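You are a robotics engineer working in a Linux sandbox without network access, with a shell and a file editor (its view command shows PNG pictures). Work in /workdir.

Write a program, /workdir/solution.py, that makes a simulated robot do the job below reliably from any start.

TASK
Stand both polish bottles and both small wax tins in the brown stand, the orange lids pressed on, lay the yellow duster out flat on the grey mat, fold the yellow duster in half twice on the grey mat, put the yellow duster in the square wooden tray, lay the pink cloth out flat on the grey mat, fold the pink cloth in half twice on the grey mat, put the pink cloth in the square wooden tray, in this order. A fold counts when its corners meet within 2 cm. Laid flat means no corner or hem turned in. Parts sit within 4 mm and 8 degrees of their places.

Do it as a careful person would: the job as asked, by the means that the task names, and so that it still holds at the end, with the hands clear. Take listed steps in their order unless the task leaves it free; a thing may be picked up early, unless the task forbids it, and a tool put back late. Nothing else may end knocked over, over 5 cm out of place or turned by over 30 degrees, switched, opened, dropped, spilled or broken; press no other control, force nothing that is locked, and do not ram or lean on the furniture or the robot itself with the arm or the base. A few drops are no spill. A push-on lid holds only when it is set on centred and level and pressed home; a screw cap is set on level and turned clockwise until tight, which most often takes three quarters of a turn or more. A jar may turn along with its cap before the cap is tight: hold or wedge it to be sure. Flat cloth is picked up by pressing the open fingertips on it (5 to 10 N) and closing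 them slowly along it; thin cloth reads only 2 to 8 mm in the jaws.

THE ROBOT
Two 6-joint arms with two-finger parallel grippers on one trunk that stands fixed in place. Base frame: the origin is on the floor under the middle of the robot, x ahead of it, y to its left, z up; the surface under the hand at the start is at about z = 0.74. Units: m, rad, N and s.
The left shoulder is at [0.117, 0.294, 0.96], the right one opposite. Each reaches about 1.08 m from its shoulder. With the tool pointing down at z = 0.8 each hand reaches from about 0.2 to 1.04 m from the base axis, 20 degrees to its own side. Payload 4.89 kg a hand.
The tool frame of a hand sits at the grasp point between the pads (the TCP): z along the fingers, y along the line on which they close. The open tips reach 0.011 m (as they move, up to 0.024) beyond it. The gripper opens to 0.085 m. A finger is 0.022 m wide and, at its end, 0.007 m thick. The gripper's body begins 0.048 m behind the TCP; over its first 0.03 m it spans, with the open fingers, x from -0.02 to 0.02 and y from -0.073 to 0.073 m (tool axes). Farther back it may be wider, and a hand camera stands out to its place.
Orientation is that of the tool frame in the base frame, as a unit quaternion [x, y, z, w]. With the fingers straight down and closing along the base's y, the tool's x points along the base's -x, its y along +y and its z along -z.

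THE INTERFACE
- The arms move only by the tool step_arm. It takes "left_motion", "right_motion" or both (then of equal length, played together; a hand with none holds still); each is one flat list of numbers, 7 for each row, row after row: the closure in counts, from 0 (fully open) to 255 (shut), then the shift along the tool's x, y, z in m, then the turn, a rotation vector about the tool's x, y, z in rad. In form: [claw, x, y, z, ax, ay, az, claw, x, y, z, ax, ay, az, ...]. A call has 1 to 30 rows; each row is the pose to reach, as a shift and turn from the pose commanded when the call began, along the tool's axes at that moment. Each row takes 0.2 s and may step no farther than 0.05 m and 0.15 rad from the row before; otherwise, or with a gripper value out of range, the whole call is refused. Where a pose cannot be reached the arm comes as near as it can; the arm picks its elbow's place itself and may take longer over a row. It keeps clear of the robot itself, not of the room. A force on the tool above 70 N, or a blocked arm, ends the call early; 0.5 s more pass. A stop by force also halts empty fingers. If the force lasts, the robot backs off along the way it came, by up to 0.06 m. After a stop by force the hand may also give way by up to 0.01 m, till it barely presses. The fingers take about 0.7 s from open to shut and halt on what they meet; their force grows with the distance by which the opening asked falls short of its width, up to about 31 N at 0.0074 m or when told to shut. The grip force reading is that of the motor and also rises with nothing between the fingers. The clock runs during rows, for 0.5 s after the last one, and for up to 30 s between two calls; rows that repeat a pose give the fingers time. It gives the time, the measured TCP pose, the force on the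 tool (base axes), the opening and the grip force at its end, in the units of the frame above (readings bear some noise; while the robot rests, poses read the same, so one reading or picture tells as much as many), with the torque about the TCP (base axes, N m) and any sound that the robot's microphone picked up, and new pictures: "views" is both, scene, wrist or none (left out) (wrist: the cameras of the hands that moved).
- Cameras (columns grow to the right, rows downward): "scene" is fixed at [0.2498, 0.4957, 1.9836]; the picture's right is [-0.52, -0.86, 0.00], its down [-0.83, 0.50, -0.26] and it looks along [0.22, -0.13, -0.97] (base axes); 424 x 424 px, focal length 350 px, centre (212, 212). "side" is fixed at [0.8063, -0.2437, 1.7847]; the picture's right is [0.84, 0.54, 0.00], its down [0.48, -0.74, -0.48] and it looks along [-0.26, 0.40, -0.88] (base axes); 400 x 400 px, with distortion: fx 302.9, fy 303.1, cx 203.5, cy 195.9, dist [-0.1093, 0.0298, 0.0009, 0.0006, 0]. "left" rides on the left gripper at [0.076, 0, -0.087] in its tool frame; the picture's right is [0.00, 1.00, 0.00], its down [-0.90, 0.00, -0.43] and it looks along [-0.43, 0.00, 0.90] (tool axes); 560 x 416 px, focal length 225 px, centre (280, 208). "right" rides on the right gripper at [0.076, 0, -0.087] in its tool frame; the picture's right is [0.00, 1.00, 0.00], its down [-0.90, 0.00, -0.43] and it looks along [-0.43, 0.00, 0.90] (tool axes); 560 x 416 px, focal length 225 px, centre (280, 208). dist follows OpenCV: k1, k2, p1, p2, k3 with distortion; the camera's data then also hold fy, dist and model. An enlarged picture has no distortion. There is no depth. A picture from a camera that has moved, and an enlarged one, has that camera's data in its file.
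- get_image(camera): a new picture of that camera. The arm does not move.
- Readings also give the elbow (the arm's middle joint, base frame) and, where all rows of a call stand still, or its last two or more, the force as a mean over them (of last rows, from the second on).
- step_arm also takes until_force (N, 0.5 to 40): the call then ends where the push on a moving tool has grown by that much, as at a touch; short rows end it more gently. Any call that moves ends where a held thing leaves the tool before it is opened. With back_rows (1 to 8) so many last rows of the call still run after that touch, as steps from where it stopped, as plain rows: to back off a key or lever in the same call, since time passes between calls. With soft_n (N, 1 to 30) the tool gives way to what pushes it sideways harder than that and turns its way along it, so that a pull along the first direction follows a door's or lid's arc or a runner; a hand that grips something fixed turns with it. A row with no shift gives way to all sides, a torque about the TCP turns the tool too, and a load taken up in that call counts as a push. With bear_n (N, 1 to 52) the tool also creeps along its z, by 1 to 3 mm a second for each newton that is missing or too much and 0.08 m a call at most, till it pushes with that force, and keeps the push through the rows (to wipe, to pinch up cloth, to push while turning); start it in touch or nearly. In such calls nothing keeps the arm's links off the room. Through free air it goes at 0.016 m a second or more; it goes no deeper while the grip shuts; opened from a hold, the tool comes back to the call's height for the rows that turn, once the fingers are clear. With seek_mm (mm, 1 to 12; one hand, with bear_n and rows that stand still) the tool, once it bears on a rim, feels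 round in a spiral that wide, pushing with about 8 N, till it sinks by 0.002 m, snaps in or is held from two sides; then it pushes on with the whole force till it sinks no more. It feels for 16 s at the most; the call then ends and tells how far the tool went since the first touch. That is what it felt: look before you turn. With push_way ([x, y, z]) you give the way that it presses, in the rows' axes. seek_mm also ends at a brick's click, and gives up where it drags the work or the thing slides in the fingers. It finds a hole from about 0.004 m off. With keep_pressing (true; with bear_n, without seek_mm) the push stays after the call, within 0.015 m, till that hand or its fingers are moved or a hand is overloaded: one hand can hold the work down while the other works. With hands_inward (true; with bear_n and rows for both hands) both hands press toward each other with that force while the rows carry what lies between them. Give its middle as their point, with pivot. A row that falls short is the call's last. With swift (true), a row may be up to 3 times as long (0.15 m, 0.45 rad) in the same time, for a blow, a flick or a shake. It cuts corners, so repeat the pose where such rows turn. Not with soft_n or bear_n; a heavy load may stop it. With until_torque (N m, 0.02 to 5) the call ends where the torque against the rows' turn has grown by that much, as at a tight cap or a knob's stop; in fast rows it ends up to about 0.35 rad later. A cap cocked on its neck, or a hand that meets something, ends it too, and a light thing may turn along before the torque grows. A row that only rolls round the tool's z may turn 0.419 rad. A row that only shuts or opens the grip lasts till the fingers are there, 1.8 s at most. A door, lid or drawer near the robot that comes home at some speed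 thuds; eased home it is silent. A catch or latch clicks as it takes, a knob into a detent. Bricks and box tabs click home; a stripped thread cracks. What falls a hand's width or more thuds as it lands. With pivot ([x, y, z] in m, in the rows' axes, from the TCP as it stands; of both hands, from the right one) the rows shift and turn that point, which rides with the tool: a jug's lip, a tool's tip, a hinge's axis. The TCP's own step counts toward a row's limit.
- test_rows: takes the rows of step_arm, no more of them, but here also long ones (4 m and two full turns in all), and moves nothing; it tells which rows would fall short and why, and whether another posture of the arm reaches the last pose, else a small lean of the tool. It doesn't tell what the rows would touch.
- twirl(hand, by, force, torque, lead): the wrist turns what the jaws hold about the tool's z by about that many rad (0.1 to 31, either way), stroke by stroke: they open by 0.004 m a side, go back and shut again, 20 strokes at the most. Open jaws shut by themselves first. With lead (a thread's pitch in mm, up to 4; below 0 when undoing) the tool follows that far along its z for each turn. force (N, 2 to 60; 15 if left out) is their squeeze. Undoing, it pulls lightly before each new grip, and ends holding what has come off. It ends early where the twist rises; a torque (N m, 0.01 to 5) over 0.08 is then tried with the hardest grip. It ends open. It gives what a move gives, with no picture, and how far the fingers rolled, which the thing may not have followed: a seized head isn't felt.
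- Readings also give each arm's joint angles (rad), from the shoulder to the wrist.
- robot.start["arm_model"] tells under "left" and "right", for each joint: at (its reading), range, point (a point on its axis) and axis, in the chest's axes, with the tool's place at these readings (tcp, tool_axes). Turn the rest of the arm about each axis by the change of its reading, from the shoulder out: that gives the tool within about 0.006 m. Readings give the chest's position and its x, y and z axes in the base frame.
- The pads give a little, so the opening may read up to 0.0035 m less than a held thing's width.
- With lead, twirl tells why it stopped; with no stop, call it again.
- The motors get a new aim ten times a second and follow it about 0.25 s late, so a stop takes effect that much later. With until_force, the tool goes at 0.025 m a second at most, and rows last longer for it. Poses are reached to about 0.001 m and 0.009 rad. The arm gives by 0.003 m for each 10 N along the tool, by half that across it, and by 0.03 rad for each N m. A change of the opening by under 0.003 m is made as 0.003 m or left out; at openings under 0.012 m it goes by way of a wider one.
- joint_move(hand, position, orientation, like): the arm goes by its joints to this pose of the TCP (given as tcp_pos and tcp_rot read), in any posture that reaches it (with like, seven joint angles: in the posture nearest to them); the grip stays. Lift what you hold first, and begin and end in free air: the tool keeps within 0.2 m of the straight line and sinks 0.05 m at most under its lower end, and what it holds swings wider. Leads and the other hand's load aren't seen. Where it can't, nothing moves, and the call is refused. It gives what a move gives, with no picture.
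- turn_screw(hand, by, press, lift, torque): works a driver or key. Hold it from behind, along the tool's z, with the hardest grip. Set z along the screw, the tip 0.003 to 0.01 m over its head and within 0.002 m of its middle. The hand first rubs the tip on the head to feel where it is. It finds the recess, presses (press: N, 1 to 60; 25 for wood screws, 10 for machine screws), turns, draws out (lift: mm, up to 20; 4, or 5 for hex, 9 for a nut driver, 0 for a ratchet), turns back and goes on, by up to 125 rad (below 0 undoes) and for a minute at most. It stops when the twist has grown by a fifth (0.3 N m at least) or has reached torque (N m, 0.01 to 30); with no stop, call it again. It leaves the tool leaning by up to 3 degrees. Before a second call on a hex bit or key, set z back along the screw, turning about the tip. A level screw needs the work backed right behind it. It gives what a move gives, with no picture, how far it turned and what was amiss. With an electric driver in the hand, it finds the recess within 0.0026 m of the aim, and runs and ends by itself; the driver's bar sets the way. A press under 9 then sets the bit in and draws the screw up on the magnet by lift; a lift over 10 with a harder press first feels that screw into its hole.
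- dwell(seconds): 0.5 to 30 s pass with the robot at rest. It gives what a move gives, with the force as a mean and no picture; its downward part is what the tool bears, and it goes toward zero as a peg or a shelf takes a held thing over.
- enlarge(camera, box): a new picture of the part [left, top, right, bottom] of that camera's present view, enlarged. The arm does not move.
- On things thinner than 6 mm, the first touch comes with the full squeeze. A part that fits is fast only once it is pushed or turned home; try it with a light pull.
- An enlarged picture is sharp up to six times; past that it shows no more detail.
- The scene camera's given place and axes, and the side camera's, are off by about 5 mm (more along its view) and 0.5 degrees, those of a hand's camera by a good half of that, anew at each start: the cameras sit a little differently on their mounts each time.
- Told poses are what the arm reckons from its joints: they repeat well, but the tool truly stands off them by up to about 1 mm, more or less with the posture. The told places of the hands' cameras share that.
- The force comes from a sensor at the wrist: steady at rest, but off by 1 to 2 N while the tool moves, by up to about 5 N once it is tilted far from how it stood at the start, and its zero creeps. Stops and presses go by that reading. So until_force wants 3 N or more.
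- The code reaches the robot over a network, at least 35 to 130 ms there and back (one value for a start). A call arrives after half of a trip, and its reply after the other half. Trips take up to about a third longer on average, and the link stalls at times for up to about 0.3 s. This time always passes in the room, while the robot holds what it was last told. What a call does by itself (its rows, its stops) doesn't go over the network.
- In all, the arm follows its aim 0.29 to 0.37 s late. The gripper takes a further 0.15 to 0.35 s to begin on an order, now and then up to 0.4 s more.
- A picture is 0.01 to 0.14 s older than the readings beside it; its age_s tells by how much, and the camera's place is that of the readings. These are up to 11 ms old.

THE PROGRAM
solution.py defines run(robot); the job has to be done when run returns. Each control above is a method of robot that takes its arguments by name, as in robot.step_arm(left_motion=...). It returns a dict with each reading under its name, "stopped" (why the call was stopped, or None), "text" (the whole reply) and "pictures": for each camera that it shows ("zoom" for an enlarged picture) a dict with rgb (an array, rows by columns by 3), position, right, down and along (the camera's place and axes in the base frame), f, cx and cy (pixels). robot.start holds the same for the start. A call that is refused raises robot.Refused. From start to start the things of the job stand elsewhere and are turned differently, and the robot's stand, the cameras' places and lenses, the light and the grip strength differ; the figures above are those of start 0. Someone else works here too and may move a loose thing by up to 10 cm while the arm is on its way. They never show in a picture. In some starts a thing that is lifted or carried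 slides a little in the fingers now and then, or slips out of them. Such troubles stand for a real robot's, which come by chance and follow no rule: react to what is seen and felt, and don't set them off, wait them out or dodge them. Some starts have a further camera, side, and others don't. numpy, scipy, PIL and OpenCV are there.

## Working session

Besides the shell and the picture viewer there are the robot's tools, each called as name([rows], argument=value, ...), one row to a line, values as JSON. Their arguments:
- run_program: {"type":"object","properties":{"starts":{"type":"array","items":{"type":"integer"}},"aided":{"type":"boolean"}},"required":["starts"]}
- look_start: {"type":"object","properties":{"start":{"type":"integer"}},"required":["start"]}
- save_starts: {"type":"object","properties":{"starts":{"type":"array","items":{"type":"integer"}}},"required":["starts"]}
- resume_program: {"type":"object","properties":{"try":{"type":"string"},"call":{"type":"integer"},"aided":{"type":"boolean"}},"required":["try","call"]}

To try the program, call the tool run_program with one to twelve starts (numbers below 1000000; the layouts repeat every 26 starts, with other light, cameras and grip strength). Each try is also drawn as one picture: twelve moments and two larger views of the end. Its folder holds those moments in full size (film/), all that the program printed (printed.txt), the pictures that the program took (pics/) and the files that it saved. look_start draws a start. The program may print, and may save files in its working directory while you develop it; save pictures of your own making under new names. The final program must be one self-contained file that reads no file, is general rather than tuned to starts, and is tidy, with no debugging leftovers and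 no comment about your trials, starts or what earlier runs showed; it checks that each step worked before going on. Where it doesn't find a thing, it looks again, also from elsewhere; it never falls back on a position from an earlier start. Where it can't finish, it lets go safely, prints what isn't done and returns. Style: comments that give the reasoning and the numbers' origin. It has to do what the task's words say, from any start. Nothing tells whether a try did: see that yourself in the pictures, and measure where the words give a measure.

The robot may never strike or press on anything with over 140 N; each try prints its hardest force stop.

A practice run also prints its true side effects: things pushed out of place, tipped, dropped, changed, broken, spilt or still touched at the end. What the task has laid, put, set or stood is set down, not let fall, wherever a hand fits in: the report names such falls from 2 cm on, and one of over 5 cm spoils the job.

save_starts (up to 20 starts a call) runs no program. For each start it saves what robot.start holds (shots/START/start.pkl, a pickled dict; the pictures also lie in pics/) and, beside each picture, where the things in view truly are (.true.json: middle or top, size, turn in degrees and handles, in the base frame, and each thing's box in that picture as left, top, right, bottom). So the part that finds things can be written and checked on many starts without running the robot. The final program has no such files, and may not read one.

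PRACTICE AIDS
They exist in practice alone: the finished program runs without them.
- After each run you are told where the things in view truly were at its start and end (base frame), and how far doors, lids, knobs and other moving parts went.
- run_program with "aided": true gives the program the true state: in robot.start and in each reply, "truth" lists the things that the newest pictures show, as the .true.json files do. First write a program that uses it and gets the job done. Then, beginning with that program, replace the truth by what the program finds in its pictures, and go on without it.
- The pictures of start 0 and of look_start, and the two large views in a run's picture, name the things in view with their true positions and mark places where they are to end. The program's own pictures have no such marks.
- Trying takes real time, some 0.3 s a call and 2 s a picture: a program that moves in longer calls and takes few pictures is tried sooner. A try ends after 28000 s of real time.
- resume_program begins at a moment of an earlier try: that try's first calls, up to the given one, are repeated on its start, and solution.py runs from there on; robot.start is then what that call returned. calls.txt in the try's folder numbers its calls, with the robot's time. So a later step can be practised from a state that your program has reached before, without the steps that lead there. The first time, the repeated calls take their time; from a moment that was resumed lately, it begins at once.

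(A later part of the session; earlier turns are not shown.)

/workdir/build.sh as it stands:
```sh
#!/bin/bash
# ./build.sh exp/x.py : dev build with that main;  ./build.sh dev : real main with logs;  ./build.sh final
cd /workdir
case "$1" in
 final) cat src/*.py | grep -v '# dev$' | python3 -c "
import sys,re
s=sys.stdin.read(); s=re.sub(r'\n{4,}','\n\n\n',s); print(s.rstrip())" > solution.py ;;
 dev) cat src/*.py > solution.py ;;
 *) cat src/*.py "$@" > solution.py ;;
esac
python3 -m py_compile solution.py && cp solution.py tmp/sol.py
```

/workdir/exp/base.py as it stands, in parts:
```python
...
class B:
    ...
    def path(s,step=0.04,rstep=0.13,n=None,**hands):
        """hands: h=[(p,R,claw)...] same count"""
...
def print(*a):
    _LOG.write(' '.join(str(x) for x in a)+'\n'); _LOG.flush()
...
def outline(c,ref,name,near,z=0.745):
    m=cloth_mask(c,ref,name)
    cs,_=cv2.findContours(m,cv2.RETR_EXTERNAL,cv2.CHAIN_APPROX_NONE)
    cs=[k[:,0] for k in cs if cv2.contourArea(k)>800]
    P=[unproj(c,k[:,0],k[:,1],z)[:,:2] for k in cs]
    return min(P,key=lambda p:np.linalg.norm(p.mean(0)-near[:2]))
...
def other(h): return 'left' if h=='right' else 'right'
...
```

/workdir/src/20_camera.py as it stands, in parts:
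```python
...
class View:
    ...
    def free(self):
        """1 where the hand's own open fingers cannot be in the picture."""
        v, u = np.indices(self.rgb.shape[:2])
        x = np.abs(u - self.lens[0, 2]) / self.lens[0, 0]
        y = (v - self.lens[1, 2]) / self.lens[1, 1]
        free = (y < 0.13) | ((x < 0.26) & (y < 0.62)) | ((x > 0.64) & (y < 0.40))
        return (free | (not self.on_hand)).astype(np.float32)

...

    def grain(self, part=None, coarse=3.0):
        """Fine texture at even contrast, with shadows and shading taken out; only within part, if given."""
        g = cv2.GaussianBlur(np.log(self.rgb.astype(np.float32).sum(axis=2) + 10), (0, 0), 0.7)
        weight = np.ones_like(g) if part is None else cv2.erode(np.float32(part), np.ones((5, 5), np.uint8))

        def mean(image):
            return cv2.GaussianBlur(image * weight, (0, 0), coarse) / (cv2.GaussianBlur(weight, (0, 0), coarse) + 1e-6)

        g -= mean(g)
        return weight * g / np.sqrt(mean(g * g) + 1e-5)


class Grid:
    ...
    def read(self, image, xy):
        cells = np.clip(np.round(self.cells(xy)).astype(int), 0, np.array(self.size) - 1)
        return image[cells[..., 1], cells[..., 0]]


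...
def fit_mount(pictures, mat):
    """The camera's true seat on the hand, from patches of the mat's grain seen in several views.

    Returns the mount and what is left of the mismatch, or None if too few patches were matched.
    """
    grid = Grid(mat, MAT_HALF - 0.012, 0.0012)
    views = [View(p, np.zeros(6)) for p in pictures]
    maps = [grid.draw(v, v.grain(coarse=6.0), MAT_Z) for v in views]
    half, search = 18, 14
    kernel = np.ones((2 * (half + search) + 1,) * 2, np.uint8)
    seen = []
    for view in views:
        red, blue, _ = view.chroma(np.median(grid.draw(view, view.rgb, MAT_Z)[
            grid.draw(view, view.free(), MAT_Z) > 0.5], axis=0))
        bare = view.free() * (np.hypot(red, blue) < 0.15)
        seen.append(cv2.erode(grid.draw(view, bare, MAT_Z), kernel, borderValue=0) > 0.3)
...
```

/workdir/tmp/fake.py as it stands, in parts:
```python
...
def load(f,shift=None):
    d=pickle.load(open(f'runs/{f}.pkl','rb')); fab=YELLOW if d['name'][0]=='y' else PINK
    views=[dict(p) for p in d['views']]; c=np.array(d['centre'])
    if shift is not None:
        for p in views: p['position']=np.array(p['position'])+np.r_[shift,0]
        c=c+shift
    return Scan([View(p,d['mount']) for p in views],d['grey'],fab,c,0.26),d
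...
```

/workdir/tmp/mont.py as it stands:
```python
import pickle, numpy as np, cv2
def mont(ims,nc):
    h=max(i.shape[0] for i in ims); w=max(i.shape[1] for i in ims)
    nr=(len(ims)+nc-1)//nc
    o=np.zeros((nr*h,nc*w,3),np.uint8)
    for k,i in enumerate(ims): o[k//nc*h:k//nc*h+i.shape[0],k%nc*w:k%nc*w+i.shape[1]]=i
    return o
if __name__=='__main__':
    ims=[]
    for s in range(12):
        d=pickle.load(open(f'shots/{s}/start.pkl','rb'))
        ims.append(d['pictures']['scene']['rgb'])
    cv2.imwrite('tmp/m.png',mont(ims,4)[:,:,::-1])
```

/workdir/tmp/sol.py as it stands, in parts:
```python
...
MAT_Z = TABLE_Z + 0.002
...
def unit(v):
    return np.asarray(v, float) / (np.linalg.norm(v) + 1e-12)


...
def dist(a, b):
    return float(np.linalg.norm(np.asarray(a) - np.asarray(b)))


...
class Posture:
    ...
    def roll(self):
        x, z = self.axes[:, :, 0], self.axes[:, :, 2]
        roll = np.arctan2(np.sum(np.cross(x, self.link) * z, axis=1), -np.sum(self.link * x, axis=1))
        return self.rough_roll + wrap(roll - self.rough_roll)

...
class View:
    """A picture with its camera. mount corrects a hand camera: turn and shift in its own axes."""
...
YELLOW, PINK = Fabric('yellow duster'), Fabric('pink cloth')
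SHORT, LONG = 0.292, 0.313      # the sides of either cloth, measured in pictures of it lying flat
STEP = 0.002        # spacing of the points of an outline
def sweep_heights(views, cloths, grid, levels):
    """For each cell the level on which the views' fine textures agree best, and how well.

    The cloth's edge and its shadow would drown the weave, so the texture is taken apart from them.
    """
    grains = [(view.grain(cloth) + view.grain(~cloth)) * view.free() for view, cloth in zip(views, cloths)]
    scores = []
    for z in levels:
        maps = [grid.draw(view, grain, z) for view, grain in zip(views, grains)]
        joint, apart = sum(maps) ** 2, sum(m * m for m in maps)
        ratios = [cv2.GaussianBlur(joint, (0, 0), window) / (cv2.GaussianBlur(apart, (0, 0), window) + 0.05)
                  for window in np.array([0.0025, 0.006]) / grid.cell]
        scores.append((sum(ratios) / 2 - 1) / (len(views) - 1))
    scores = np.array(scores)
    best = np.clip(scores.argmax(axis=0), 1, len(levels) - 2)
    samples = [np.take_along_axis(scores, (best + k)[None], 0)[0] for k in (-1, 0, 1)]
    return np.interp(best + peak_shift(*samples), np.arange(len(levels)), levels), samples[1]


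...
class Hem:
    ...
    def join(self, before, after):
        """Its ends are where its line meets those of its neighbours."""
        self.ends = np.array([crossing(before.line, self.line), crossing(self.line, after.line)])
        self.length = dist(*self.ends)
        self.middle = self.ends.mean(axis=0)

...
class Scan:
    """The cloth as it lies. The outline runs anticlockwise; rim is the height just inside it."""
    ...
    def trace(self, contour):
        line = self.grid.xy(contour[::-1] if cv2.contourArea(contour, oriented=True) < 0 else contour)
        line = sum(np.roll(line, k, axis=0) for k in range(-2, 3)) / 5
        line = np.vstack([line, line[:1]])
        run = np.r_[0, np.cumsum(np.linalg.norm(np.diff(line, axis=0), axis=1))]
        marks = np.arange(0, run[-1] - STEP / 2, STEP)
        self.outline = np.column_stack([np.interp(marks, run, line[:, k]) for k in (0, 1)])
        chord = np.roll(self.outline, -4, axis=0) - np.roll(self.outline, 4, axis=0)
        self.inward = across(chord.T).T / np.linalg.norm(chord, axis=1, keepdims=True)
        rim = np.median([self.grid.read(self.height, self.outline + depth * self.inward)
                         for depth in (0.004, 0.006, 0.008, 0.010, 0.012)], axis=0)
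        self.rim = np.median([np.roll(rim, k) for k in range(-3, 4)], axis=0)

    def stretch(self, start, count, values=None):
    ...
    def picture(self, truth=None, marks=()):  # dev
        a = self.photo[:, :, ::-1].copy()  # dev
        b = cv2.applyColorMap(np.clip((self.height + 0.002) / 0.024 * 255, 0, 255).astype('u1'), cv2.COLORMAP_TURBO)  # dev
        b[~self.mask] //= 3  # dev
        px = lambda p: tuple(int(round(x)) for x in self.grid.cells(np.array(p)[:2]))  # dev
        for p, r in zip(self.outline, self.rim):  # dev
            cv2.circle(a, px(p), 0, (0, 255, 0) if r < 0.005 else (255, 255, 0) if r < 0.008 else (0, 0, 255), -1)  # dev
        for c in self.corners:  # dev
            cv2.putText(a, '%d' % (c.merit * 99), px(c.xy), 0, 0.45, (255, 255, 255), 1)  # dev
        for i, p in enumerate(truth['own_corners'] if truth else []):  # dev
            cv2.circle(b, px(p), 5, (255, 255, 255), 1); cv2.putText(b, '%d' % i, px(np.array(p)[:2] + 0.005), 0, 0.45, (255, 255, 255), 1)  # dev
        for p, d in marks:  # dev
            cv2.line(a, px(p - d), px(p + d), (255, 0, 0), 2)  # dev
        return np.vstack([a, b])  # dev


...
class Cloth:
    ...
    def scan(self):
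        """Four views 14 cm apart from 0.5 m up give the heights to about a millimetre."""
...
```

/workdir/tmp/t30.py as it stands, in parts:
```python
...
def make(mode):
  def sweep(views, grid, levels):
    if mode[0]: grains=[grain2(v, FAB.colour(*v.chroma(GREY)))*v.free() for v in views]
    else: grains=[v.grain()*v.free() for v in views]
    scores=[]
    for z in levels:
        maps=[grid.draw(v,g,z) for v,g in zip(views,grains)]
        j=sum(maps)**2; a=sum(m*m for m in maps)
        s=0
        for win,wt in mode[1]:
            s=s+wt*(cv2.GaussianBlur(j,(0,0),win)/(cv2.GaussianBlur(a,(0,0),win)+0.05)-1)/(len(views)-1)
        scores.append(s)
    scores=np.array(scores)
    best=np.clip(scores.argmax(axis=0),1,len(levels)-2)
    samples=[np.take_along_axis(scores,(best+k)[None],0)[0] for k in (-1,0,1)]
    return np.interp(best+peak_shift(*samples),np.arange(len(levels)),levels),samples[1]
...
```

```bash
cd /workdir; grep -h -A12 "^FOLD" runs/024_*/log.txt | grep -E "^(FOLD|scan|  shut|  laid)" | cut -c1-300; python3 - <<'E'
import pickle
d=pickle.load(open('runs/024_start29/scan_y06.pkl','rb'))
for v in d['views']: print(v['rgb'].shape, v['f'])
print(d['truth'])
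E
```

```text
FOLD1 0.004 0.05 [0. 1.] -0.01 [array([ 0., -0.]), array([ 0., -0.])]
  shut 508.8 [(0.7442, 6.17, 0.0017), (0.7437, 6.11, 0.0023)]
  laid 516.1 [0.0017, 0.0023]
FOLD1 0.0 0.09 [1. 0.] -0.15 [array([-0.,  0.]), array([-0.,  0.])]
  shut 630.4 [(0.744, 6.01, 0.0023), (0.7437, 5.94, 0.0023)]
  laid 639.6 [0.0023, 0.0023]
FOLD1 0.004 0.09 [-0. -1.] 0.02 [array([ 0., -0.]), array([ 0., -0.])]
  shut 471.9 [(0.7434, 5.95, 0.0023), (0.744, 6.16, 0.0023)]
  laid 481.3 [0.0023, 0.0023]
scan y 6 496.3 974 area 0.0454 open 0.51 e1 14 e2 316 [0.03, 0.64, 0.68, 0.08] [[0.735, 0.066, 0.743], [0.73, 0.075, 0.752], [0.419, 0.08, 0.747], [0.421, 0.073, 0.745]]
FOLD2 0.012 0.044 0.05 [1. 0.] 0.01 ['left'] [array([-0., -0.])]
  shut 509.3 [(0.744, 6.76, 0.003)]
  laid 517.1 [0.003]
scan y 7 530.0 1062 area 0.0233 open 0.27 e1 20 e2 43 [0.0, 0.0, 0.05, 0.0, 0.0] [[0.488, -0.042, 0.743], [0.493, -0.024, 0.743], [0.467, -0.034, 0.76], [0.463, -0.053, 0.755]]
  shut 542.3 [(0.7464, 9.52, 0.0084)]
  laid 554.5 [0.0072]
(416, 560, 3) 418.3
(416, 560, 3) 475.7
(416, 560, 3) 424.0
(416, 560, 3) 457.1
{'name': 'yellow duster', 'centre': [0.659, 0.299, 0.744], 'corners': [[0.546, 0.446, 0.743], [0.51, 0.144, 0.743], [0.802, 0.147, 0.753], [0.802, 0.455, 0.743]], 'top_z': 0.755, 'own_corners': [[0.802, 0.455, 0.743], [0.541, 0.418, 0.743], [0.51, 0.144, 0.743], [0.802, 0.147, 0.753]], 'lies_open': 0.97}
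```

```bash
cd /workdir; cat tmp/t32.py; cat tmp/t22.py; cat tmp/ls.py; cat tmp/sv.py; ls -la tmp/flat*.pkl
```

```text
import sys,pickle; sys.path.insert(0,'tmp')
from sol import *
D={}
for k in (0,1): D.update(pickle.load(open(f'tmp/flat{k}.pkl','rb')))
H=[];C=[]
def band(s,h,lo,hi):
    n=len(h.points); pts=h.points[n//6:-(n//6)]
    return np.median([np.mean([s.grid.read(s.height,pts+d*h.inward)],axis=0) for d in np.arange(lo,hi,0.002)],axis=0).astype(float)
for f,(s,t,hung,mat) in sorted(D.items()):
    c=np.array(t['own_corners']); hems=s.hems
    sq=max(abs(hems[k].along@hems[k-1].along) for k in range(4))
    if sq>0.2: continue
    idx=[int(np.argmin([dist(p[:2],h.ends[0]) for p in c])) for h in hems]
    if len(set(idx))<4: continue
    for k,h in enumerate(hems):
        a,b=c[idx[k]],c[idx[(k+1)%4]]
        ins=[(p[:2]-h.line[0])@h.inward for p in (a,b)]
        # true depth along the adjacent sides
        nominal=0.316 if {idx[k],idx[(k+1)%4]} in ({0,1},{2,3}) else 0.293
        depth=(hems[k-1].length+hems[(k+1)%4].length)/2
        H.append((f,k,min(ins),nominal-depth,np.median(band(s,h,0.003,0.012)),np.median(band(s,h,0.012,0.024)),np.median(band(s,h,0.028,0.04)),(a[2]+b[2])/2-MAT_Z,t['lies_open']))
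        C.append((f,k,dist(a[:2],h.ends[0]),a[2]-MAT_Z,s.lack(h.ends[0]),float(s.peak(h.ends[0],0.035)),t['lies_open']))
pickle.dump((H,C),open('tmp/hc.pkl','wb'))
import matplotlib; matplotlib.use('Agg'); import matplotlib.pyplot as plt
H=np.array([h[2:] for h in H]); C=np.array([c[2:] for c in C]); fig,ax=plt.subplots(1,4,figsize=(16,4.2))
col=np.where(H[:,0]>0.012,'r',np.where(H[:,5]>0.009,'g','b'))
ax[0].scatter(H[:,2]*1e3,H[:,3]*1e3,c=col,s=6); ax[0].set_xlabel('band 3-12'); ax[0].set_ylabel('12-24')
ax[1].scatter(H[:,3]*1e3,H[:,4]*1e3,c=col,s=6); ax[1].set_xlabel('band 12-24'); ax[1].set_ylabel('28-40')
ax[2].scatter(H[:,3]*1e3,H[:,1]*1e3,c=col,s=6); ax[2].set_xlabel('band 12-24'); ax[2].set_ylabel('deficit')
m=C[:,4]>=0.95; sc=ax[3].scatter(C[m,2]*1e3,C[m,0]*1e3,c=C[m,1]*1e3,s=10,cmap='turbo'); ax[3].set_xlabel('lack'); ax[3].set_ylabel('true off'); plt.colorbar(sc)
for a in ax: a.grid()
plt.tight_layout(); plt.savefig('tmp/m.png',dpi=95); print(len(H)/4)
from fake import *
import traceback
out=[]
sol.note=lambda *a: out.append(' '.join(map(str,a))) if not str(a[0]).startswith(('  bear','  shut','  lifted','  laid','  ironed','  stretch','  !!')) else None
class P: pass
for s in map(int,sys.argv[1:]):
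    mat=matof(s); print('==',s,mat)
    for rep in range(1):
        rig=rig_for(mat); tray=Tray(rig); tray.middle,tray.along=mat+[0.18,-0.415],way(1.5)
        tray.find=lambda: rig.travel({LEFT: rig.park(LEFT), RIGHT: rig.vantage(RIGHT, tray.middle, 0.42, heading(RIGHT, tray.middle))}, JAW, hold=2)
        tray.seen_in=lambda *a: False
        v=P(); v.picture=None; rig.look=lambda *a: v; rig.grey={RIGHT:0}; rig.truth=[]
        h=Hands(rig); h.chance=np.random.default_rng(s)
        c=Cloth(rig,h,tray,PINK); out.clear(); T=time.time()
        try:
            sc=synth(c.site,0.292,0.313,0.05)
            c.fold_once(sc)
            y=bearing(c.open_side); sc=synth(c.place,0.148,0.30,y)
            c.fold_again(sc)
            sc=synth(c.place,0.148,0.15,bearing(c.ridge_side))
            out.append('onmat %s %s'%(c.on_mat(sc.outline),(c.place-mat).round(2)))
            c.stow(sc)
        except Trouble as e: out.append('TROUBLE %s'%e)
        except Exception: traceback.print_exc()
        print('  ',' | '.join(x.strip().replace('array','') for x in out),'%.1fs'%(time.time()-T))
import sys,re,glob,os
ds=[os.path.basename(d) for a in sys.argv[1:] for d in sorted(glob.glob(f'runs/{a}*' if '_' not in a else f'runs/{a}'),key=lambda d:int(d.split('start')[1].split('_')[0]))]
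for d in ds:
    out=[]
    for l in open(f'runs/{d}/log.txt'):
        l=l.strip().replace('np.float64','').replace('array',''); w=l.split()
        if l.startswith('scan'):
            m=re.search(r'open (\S+) e1 (\d+) e2 (\d+)',l)
            if m: out.append(f'{w[2]}:'+(f'E2={m[3]}' if int(m[3])<90 and float(m[1])<0.35 and out and re.match('FOLD2|STOW',out[-1]) else f'E1={m[2]}/{m[3]}' if out and re.match('FOLD|STOW',out[-1]) else m[1].lstrip('0')))
            else: out.append(f'{w[2]}:a{float(w[6])/0.0914:.2f}')
        elif l.startswith('CLOTH'): out.append('\n   '+w[1]+' '+''.join(re.findall(r": '?([\w.]+)",l)).replace('True','T').replace('False','F'))
        elif l.startswith('PAIR'): out.append('P'+('W' if 'True' in l else '')+('f' if 'flip' in l else ''))
        elif l.startswith('ONE'): out.append('O')
        elif l.startswith(('FOLD','STOW')): out.append(w[0]+w[1][:1])
        elif l.startswith(('DRAG','SMOOTH','FLAT','UNFOLD','PARTSFAILED','DONE','NUDGE','RIGHTEN','UNDONE')): out.append(w[0])
        elif l.startswith(('TROUBLE','FAILED')): out.append('!'+l[8:48].replace('stopped in row','row').replace('the held thing left the tool','LEFT').replace('a pinch caught nothing','miss').replace(' ','_'))
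        elif l.startswith('end'): out.append('end %.0f/%.0f'%(float(w[1]),float(w[2])))
        elif l.startswith('parts done'): out.append('parts %.0f/%.0f'%(float(w[2]),float(w[3])))
    print(d,' '.join(x for x in out if x))
"""sv.py ncols scale mode dir:a-b ...   (mode p photo, h height, b both)"""
import sys,glob,cv2,numpy as np,os
sys.path.insert(0,'tmp')
from mont import mont
nc=int(sys.argv[1]); sc=float(sys.argv[2]); mode=sys.argv[3]; ims=[]
for a in sys.argv[4:]:
    d,_,r=a.partition(':')
    fs=sorted(glob.glob(f'runs/{d}/scan_*.png'),key=lambda f:(os.path.basename(f)[5]!='y',f))
    if r:
        keep=[]
        for part in r.split(','):
            pre=part[0] if part[0] in 'yp' else ''; part=part[len(pre):]
            lo,_,hi=part.partition('-'); keep+=[f for f in fs if int(lo)<=int(f[-6:-4])<=int(hi or lo) and os.path.basename(f)[5:].startswith(pre)]
        fs=keep
    for f in fs:
        im=cv2.imread(f); n=im.shape[1]; c=int(os.environ.get('CROP',45))
        p,h=im[c:n-c,c:n-c],im[n+c:2*n-c,c:n-c]
        im={'p':p,'h':h,'b':np.vstack([p,h])}[mode]
        im=cv2.resize(im,None,fx=sc,fy=sc,interpolation=cv2.INTER_AREA if sc<1 else cv2.INTER_CUBIC)
        cv2.putText(im,d.split('start')[1]+':'+f[-7:-4],(3,12),0,0.42,(255,255,255),1); ims.append(im)
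cv2.imwrite('tmp/m.png',mont(ims,nc))
-rw-r--r-- 1 agent agent 193395994 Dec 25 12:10 tmp/flat0.pkl
-rw-r--r-- 1 agent agent 192008804 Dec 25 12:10 tmp/flat1.pkl
```

```bash
cd /workdir; python3 tmp/ls.py 024 | cut -c1-330
```

```text
024_start26 parts 264/383 
   yellow  1:.23 O 2:.28 O 3:.24 O 4:.29 P 5:.46 O 6:.41 O 7:.37 P 8:.45 Pf 9:.89 P 10:.88 Pf 11:.76 Pf 12:.81 O 13:.42 O 14:.42 P 15:.65 Pf 16:.50 O 17:.52 P 18:.82 Pf 19:.86 Pf 20:.65 O 21:.34 Pf 22:.32 O 23:.36 P 24:.70 Pf 25:.69 P 26:.87 Pf 27:.66 Pf 28:.82 Pf !he_yellow_duster_is_not_laid_flat end 1658/4084
024_start28 parts 252/372 
   yellow  1:.24 O !miss 2:.29 O 3:.32 O 4:.36 P 5:.45 Pf 6:.46 O 7:.53 P 8:.67 Pf 9:.85 Pf 10:.89 Pf 11:.80 Pf 12:.86 Pf 13:.58 Pf 14:.88 Pf 15:.81 Pf 16:.80 Pf 17:.81 Pf 18:.79 Pf 19:.79 Pf 20:.80 Pf 21:.80 Pf 22:.76 O 23:.32 O 24:.36 O 25:.30 O 26:.34 O 27:.36 O 28:.43 O 29:.37 Pf !he_yellow_duster_is_not_laid_flat end 1673/4
024_start29 !the_lid_is_not_where_it_was parts 284/404 
   yellow  1:.19 O !miss 2:.19 O 3:.42 P 4:.83 PW 5:.91 DRAG 6:.97 SMOOTH 7:.97 PWf 8:.98 SMOOTH SMOOTH 9:.99 DRAG 10:.98 P 11:.85 P 12:.92 DRAG 13:.97 SMOOTH 14:.99 Pf 15:.90 DRAG 16:.96 SMOOTH SMOOTH 17:.96 P 18:.83 Pf 19:.97 DRAG 20:.99 SMOOTH SMOOTH 21:.99 P 22:.89 DRAG 23:.97 SMOOTH SMOOTH SMOOTH 24:.99 Pf 25:.82 Pf 26:.88 
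024_start30 parts 278/388 
   yellow  1:.19 O !miss 2:.19 O !miss 3:.19 O !miss 4:.20 O 5:.38 Pf 6:.59 Pf 7:.86 Pf 8:.89 PWf 9:.75 Pf 10:.65 O 11:.37 O 12:.54 Pf 13:.66 O 14:.34 O 15:.32 P 16:.45 O 17:.41 O 18:.24 O 19:.41 P 20:.59 O 21:.49 Pf 22:.53 O 23:.34 O 24:.35 Pf 25:.52 O 26:.36 O 27:.53 P 28:.61 O !he_yellow_duster_is_not_laid_flat end 1748/4136
024_start31 parts 252/365 
   yellow  1:.21 O 2:.28 O 3:.45 P !there_is_no_clear_way_for_the_hands !there_is_no_clear_way_for_the_hands !there_is_no_clear_way_for_the_hands !there_is_no_clear_way_for_the_hands !there_is_no_clear_way_for_the_hands !there_is_no_clear_way_for_the_hands !there_is_no_clear_way_for_the_hands !there_is_no_clear_way_for_the_hands
024_start32 parts 257/363 
   yellow  1:.16 O 2:.30 O 3:.39 Pf !row_20_(right_hand):_the_arm_ 4:.69 PW 5:.95 DRAG 6:.96 FOLD10 7:E1=28/331 UNFOLD 8:.91 DRAG 9:.98 FOLD10 10:E1=20/324 UNFOLD 11:.74 Pf 12:.80 P 13:.85 Pf !row_11_(right_hand):_the_arm_ 14:.81 Pf 15:.71 O 16:.40 Pf !row_5_(right_hand):_the_arm_w 17:.63 Pf !row_7_(right_hand):_the_arm_w 18:.64
024_start34 parts 252/367 
   yellow  1:.19 O !miss 2:.20 O !miss 3:.21 O !miss 4:.21 O 5:.35 O 6:.36 O 7:.32 Pf !miss 8:.32 Pf !row_3_(right_hand):_the_arm_w 9:.68 PWf 10:.90 PW 11:.88 Pf 12:.71 Pf 13:.81 Pf !row_9_(right_hand):_the_arm_w 14:.82 Pf 15:.84 P !row_11_(right_hand):_the_arm_ 16:.81 Pf !row_9_(right_hand):_the_arm_w 17:.76 O 18:.53 P !row_5_(
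024_start36 parts 254/376 
   yellow  1:.18 O !miss 2:.20 O !miss 3:.21 O !miss 4:.21 O 5:.26 O 6:.44 O 7:.30 P 8:.44 P 9:.50 O 10:.52 Pf 11:.56 P 12:.89 Pf !miss 13:.90 SMOOTH 14:.91 Pf 15:.81 PWf 16:1.00 SMOOTH 17:1.00 DRAG 18:1.00 PWf 19:.90 SMOOTH 20:.90 Pf 21:.92 SMOOTH 22:.93 P 23:.87 Pf 24:.89 P 25:.83 Pf 26:.91 DRAG 27:.94 SMOOTH 28:.94 PW 29:.91 
024_start44 parts 289/430 
   yellow  1:.18 O 2:.29 O 3:.28 P !miss 4:.30 P 5:.76 PWf 6:.98 DRAG 7:.99 PWf 8:.85 PWf 9:.89 PWf 10:.96 DRAG 11:.96 SMOOTH 12:.97 PWf 13:.91 DRAG 14:.91 Pf 15:.90 DRAG 16:.89 SMOOTH 17:.91 Pf 18:.74 Pf 19:.84 P !there_is_no_clear_way_for_the_hands 20:.84 O 21:.40 Pf 22:.64 Pf 23:.90 Pf 24:.76 Pf 25:.86 P 26:.74 Pf 27:.79 Pf 2
024_start45 parts 256/371 
   yellow  1:.17 O 2:.46 PW 3:.87 PWf 4:.89 PWf 5:1.00 SMOOTH SMOOTH 6:1.00 PW !a_hand_fell_short_of_its_pose 7:.36 O !row_3_(left_hand):_the_held_t 8:.36 O 9:.40 O 10:.33 Pf 11:.61 Pf 12:.59 O 13:.39 Pf !miss 14:.43 Pf 15:.57 Pf 16:.58 PW 17:.95 SMOOTH 18:.96 Pf 19:.85 Pf 20:.89 P 21:.89 Pf 22:.90 PWf 23:.81 Pf 24:.83 Pf 25:.91
024_start53 !row_5_(right_hand):_the_held_ parts 309/448 
   yellow  1:.20 O 2:.27 O !miss 3:.28 O 4:.38 Pf 5:.40 Pf 6:.60 P 7:.91 DRAG 8:.97 SMOOTH 9:.98 PWf 10:.95 SMOOTH SMOOTH 11:.98 P 12:.88 Pf 13:.84 Pf 14:.81 PWf 15:.78 P 16:.76 P 17:.76 P 18:.87 P 19:.87 Pf !a_hand_fell_short_of_its_pose 20:.87 Pf !miss 21:.88 P 22:.88 Pf !there_is_no_clear_way_for_the_hands 23:.88 Pf !there_is
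024_start59 parts 267/384 
   yellow  1:.18 O 2:.36 P 3:.82 P 4:.93 DRAG 5:1.00 FOLD10 6:E1=14/316 FOLD20 7:E2=43 UNFOLD O 8:.26 O 9:.22 O !miss 10:.24 O 11:.27 P 12:.42 Pf 13:.53 Pf 14:.85 Pf 15:.86 P 16:.77 P 17:.89 P 18:.89 PW 19:.98 SMOOTH 20:.98 DRAG 21:.98 P 22:.88 P 23:.75 Pf 24:.86 Pf 25:.85 Pf 26:.83 Pf 27:.85 Pf 28:.79 Pf 29:.84 Pf 30:.87 P !he_
```

```bash
cd /workdir; cp -r src old/src_1230; python3 - <<'E'
import re
def sub(path, old, new, count=1):
    s=open(path).read()
    assert s.count(old)>=1, (path, old[:60])
    if count==1: assert s.count(old)==1, (path, old[:60], s.count(old))
    open(path,'w').write(s.replace(old,new))

# ---- camera: grain scaled to the picture's resolution
sub('src/20_camera.py','''    def grain(self, part=None, coarse=3.0):
        """Fine texture at even contrast, with shadows and shading taken out; only within part, if given."""
        g = cv2.GaussianBlur(np.log(self.rgb.astype(np.float32).sum(axis=2) + 10), (0, 0), 0.7)
''','''    def grain(self, part=None, fine=0.7, coarse=6.0):
        """Texture between two sizes in pixels, at even contrast; only within part, if given."""
        g = cv2.GaussianBlur(np.log(self.rgb.astype(np.float32).sum(axis=2) + 10), (0, 0), fine)
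''')
sub('src/20_camera.py','v.grain(coarse=6.0)','v.grain()')
sub('src/50_scan.py','''    grains = [(view.grain(cloth) + view.grain(~cloth)) * view.free() for view, cloth in zip(views, cloths)]
''','''    grains = []
    for view, cloth in zip(views, cloths):
        sizes = np.array([0.00078, 0.0033]) * view.lens[0, 0] / (view.place[2] - levels[0])     # the weave's, in pixels
        grains.append((view.grain(cloth, *sizes) + view.grain(~cloth, *sizes)) * view.free())
''')
sub('src/50_scan.py','SHORT, LONG = 0.292, 0.313 ','SHORT, LONG = 0.293, 0.315 ')
sub('src/50_scan.py','''        return np.vstack([a, b])  # dev
''','''        pad = lambda m: cv2.copyMakeBorder(m, *[max(0, x) for n in m.shape[:2] for x in ((520 - n) // 2, 520 - n - (520 - n) // 2)], 0)[:520, :520]  # dev
        return np.vstack([pad(a), pad(b)])  # dev


@dataclass
class Flaw:
    """A place where a flat cloth would reach, and how far inward of it the cloth really begins."""
    xy: np.ndarray
    inward: np.ndarray
    depth: float


class Sheet:
    """The rectangle that the cloth would cover if all of it lay flat.

    Where the cloth is short, either of two opposite sides could be the one that is turned in. A
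    true hem lies lower than a fold, and a side that has been ironed in vain is likely a true hem.
    """

    def __init__(self, scan, ironed=()):
        self.scan = scan
        trust = 1 / (1 + (np.maximum(scan.band, 0) / 0.007) ** 2)
        for inward in ironed:
            trust[scan.inward @ inward > 0.9] = 1.5
        best = -np.inf
        sides = np.array([SHORT, LONG])
        for hem, half, anchor in itertools.product(scan.hems, (sides / 2, sides[::-1] / 2), np.ndindex(2, 2)):
            axes = np.array([hem.along, hem.inward])
            local = scan.outline @ axes.T
            low, high = np.percentile(local, [6, 94], axis=0)
            middle = np.where(anchor, high - half, low + half)
            out = (np.abs(local - middle) - half).max(axis=1)
            score = trust @ np.exp(-(out / 0.004) ** 2) - 2 * np.sum(out > 0.007)
            if score > best:
                best, self.axes, self.half, self.middle, self.beyond = score, axes, half, middle @ axes, out.max()

    def flaws(self):
        """Deepest first, 6 cm apart. A flat cloth's hems wave by less than 9 mm, and a corner that
        merely curls up is short by less than 12 mm; what is turned in is short by 20 mm or more."""
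        runs = np.linspace(-1, 1, 13)
        spots = {(a, b) for run in runs for end in (-1, 1) for a, b in ((run, end), (end, run))}
        found = []
        for spot in sorted(spots):
            xy = self.middle + (self.half * spot) @ self.axes
            edge = self.scan.outline[np.argmin(np.linalg.norm(self.scan.outline - xy, axis=1))]
            limit = 0.013 if np.abs(spot).min() > 0.8 else 0.011
            if dist(edge, xy) > limit and not self.scan.grid.read(self.scan.mask, xy):
                found.append(Flaw(xy, unit(edge - xy), dist(edge, xy)))
        flaws = []
        for flaw in sorted(found, key=lambda flaw: -flaw.depth):
            if all(dist(flaw.xy + flaw.depth * flaw.inward, other.xy + other.depth * other.inward) > 0.06 for other in flaws):
                flaws.append(flaw)
        return flaws
''')
sub('src/50_scan.py','''        rim = np.median([self.grid.read(self.height, self.outline + depth * self.inward)
                         for depth in (0.004, 0.006, 0.008, 0.010, 0.012)], axis=0)
        self.rim = np.median([np.roll(rim, k) for k in range(-3, 4)], axis=0)
''','''        self.rim, self.band = self.inside(0.004, 0.012), self.inside(0.008, 0.024)

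    def inside(self, near, far):
        """For each point of the outline, the cloth's height between two distances inward."""
        heights = np.median([self.grid.read(self.height, self.outline + depth * self.inward)
                             for depth in np.linspace(near, far, 5)], axis=0)
        return np.median([np.roll(heights, k) for k in range(-3, 4)], axis=0)
''')
E
./build.sh dev; cat > tmp/t40.py <<'E'
import sys,pickle; sys.path.insert(0,'tmp')
from sol import *
import sol
D={}
for k in (0,1): D.update(pickle.load(open(f'tmp/flat{k}.pkl','rb')))
rows=[]
for f,(s,t,hung,mat) in sorted(D.items()):
    s.band=s.inside(0.008,0.024)
    sh=Sheet(s); fl=sh.flaws()
    c=np.array(t['own_corners'])
    ideal=[sh.middle+(sh.half*p)@sh.axes for p in ((1,1),(1,-1),(-1,1),(-1,-1))]
    off=max(min(dist(p[:2],q) for p in c) for q in ideal)
    rows.append((t['lies_open'],f,len(fl),max([x.depth for x in fl]+[0]),off,sh.beyond,s.area/(SHORT*LONG),c[:,2].max()-MAT_Z))
import collections
for lo in sorted({r[0] for r in rows},reverse=True):
    R=[r for r in rows if r[0]==lo]
    print(lo,len(R),'flat:',sum(r[2]==0 for r in R),' depth/off/z:',' '.join('%d/%d/%d'%(r[3]*1e3,r[4]*1e3,r[7]*1e3) for r in R[:14]) if lo>=0.96 else 'maxdepth med %.0f beyond med %.0f max %.0f'%(np.median([r[3] for r in R])*1e3,np.median([r[5] for r in R])*1e3,max(r[5] for r in R)*1e3))
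print([(r[1],r[0],round(r[4],3)) for r in rows if r[2]==0 and (r[0]<0.98 or r[4]>0.02)])
E
python3 tmp/t40.py
```

```text
1.0 11 flat: 8  depth/off/z: 0/6/2 11/18/15 13/12/12 0/10/16 0/6/14 13/16/8 0/16/8 0/16/8 0/13/13 0/11/12 0/8/11
0.99 14 flat: 5  depth/off/z: 0/5/3 34/52/9 34/53/8 0/11/13 0/4/11 13/16/15 13/18/17 0/13/14 30/35/25 28/32/26 33/52/16 31/45/21 24/27/25 0/11/17
0.98 19 flat: 5  depth/off/z: 13/18/15 0/11/13 15/27/21 0/8/19 17/20/14 13/21/16 19/22/14 0/7/8 13/11/14 29/35/26 28/35/25 0/9/10 13/14/17 20/31/14
0.97 14 flat: 1  depth/off/z: 54/95/19 48/70/9 0/10/3 14/15/12 13/12/13 16/22/21 14/24/12 33/48/11 30/50/11 27/30/26 33/50/21 30/49/18 18/32/13 13/9/15
0.96 10 flat: 1  depth/off/z: 52/95/17 17/31/1 14/30/21 27/28/25 33/56/15 32/63/14 0/7/8 22/32/14 18/32/14 21/28/5
0.95 9 flat: 0  depth/off/z: maxdepth med 21 beyond med 2 max 6
0.94 4 flat: 0  depth/off/z: maxdepth med 21 beyond med 2 max 3
0.93 6 flat: 0  depth/off/z: maxdepth med 23 beyond med 2 max 7
0.92 4 flat: 0  depth/off/z: maxdepth med 30 beyond med 3 max 6
0.91 12 flat: 0  depth/off/z: maxdepth med 32 beyond med 2 max 6
0.9 11 flat: 0  depth/off/z: maxdepth med 38 beyond med 1 max 5
0.89 18 flat: 0  depth/off/z: maxdepth med 42 beyond med 3 max 6
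0.88 15 flat: 0  depth/off/z: maxdepth med 43 beyond med 4 max 7
0.87 15 flat: 0  depth/off/z: maxdepth med 45 beyond med 3 max 21
0.86 10 flat: 0  depth/off/z: maxdepth med 53 beyond med 3 max 6
0.85 13 flat: 0  depth/off/z: maxdepth med 52 beyond med 3 max 8
0.84 8 flat: 0  depth/off/z: maxdepth med 52 beyond med 3 max 5
0.83 8 flat: 0  depth/off/z: maxdepth med 58 beyond med 2 max 3
0.82 7 flat: 0  depth/off/z: maxdepth med 64 beyond med 3 max 6
0.81 16 flat: 0  depth/off/z: maxdepth med 63 beyond med 3 max 7
0.8 9 flat: 0  depth/off/z: maxdepth med 64 beyond med 3 max 5
0.79 9 flat: 0  depth/off/z: maxdepth med 75 beyond med 3 max 9
0.78 6 flat: 0  depth/off/z: maxdepth med 71 beyond med 5 max 7
0.77 4 flat: 0  depth/off/z: maxdepth med 69 beyond med 3 max 7
0.76 8 flat: 0  depth/off/z: maxdepth med 78 beyond med 4 max 7
0.75 3 flat: 0  depth/off/z: maxdepth med 77 beyond med 4 max 5
0.74 4 flat: 0  depth/off/z: maxdepth med 74 beyond med 1 max 7
[('017_start3/scan_p05', 0.97, 0.01), ('024_start32/scan_y06', 0.96, 0.007)]
```

```bash
cd /workdir; cat > tmp/t41.py <<'E'
import sys,pickle; sys.path.insert(0,'tmp')
from sol import *
from mont import mont
D={}
for k in (0,1): D.update(pickle.load(open(f'tmp/flat{k}.pkl','rb')))
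ims=[]
for f in ['017_start3/scan_p05','024_start32/scan_y06','024_start32/scan_y09','024_start53/scan_y11']:
    s,t,hung,mat=D[f]; d=pickle.load(open(f'runs/{f}.pkl','rb'))
    s=Scan([View(p,d['mount']) for p in d['views']],d['grey'],YELLOW if d['name'][0]=='y' else PINK,np.array(d['centre']),0.26)
    sh=Sheet(s); print(f,t['lies_open'],s.area/(SHORT*LONG),[round(h.length,3) for h in s.hems],[round(x.depth,3) for x in sh.flaws()])
    im=s.picture(t); ims.append(np.vstack([im[70:450,70:450],im[590:970,70:450]]))
cv2.imwrite('tmp/m.png',mont(ims,4))
E
python3 tmp/t41.py
```

```text
017_start3/scan_p05 0.97 1.0019394333387508 [0.295, 0.316, 0.29, 0.314] []
024_start32/scan_y06 0.96 0.982707622298066 [0.314, 0.289, 0.31, 0.291] []
024_start32/scan_y09 0.98 0.971612763421637 [0.292, 0.312, 0.288, 0.306] []
024_start53/scan_y11 0.98 0.9831193455766835 [0.299, 0.315, 0.279, 0.313] []
```

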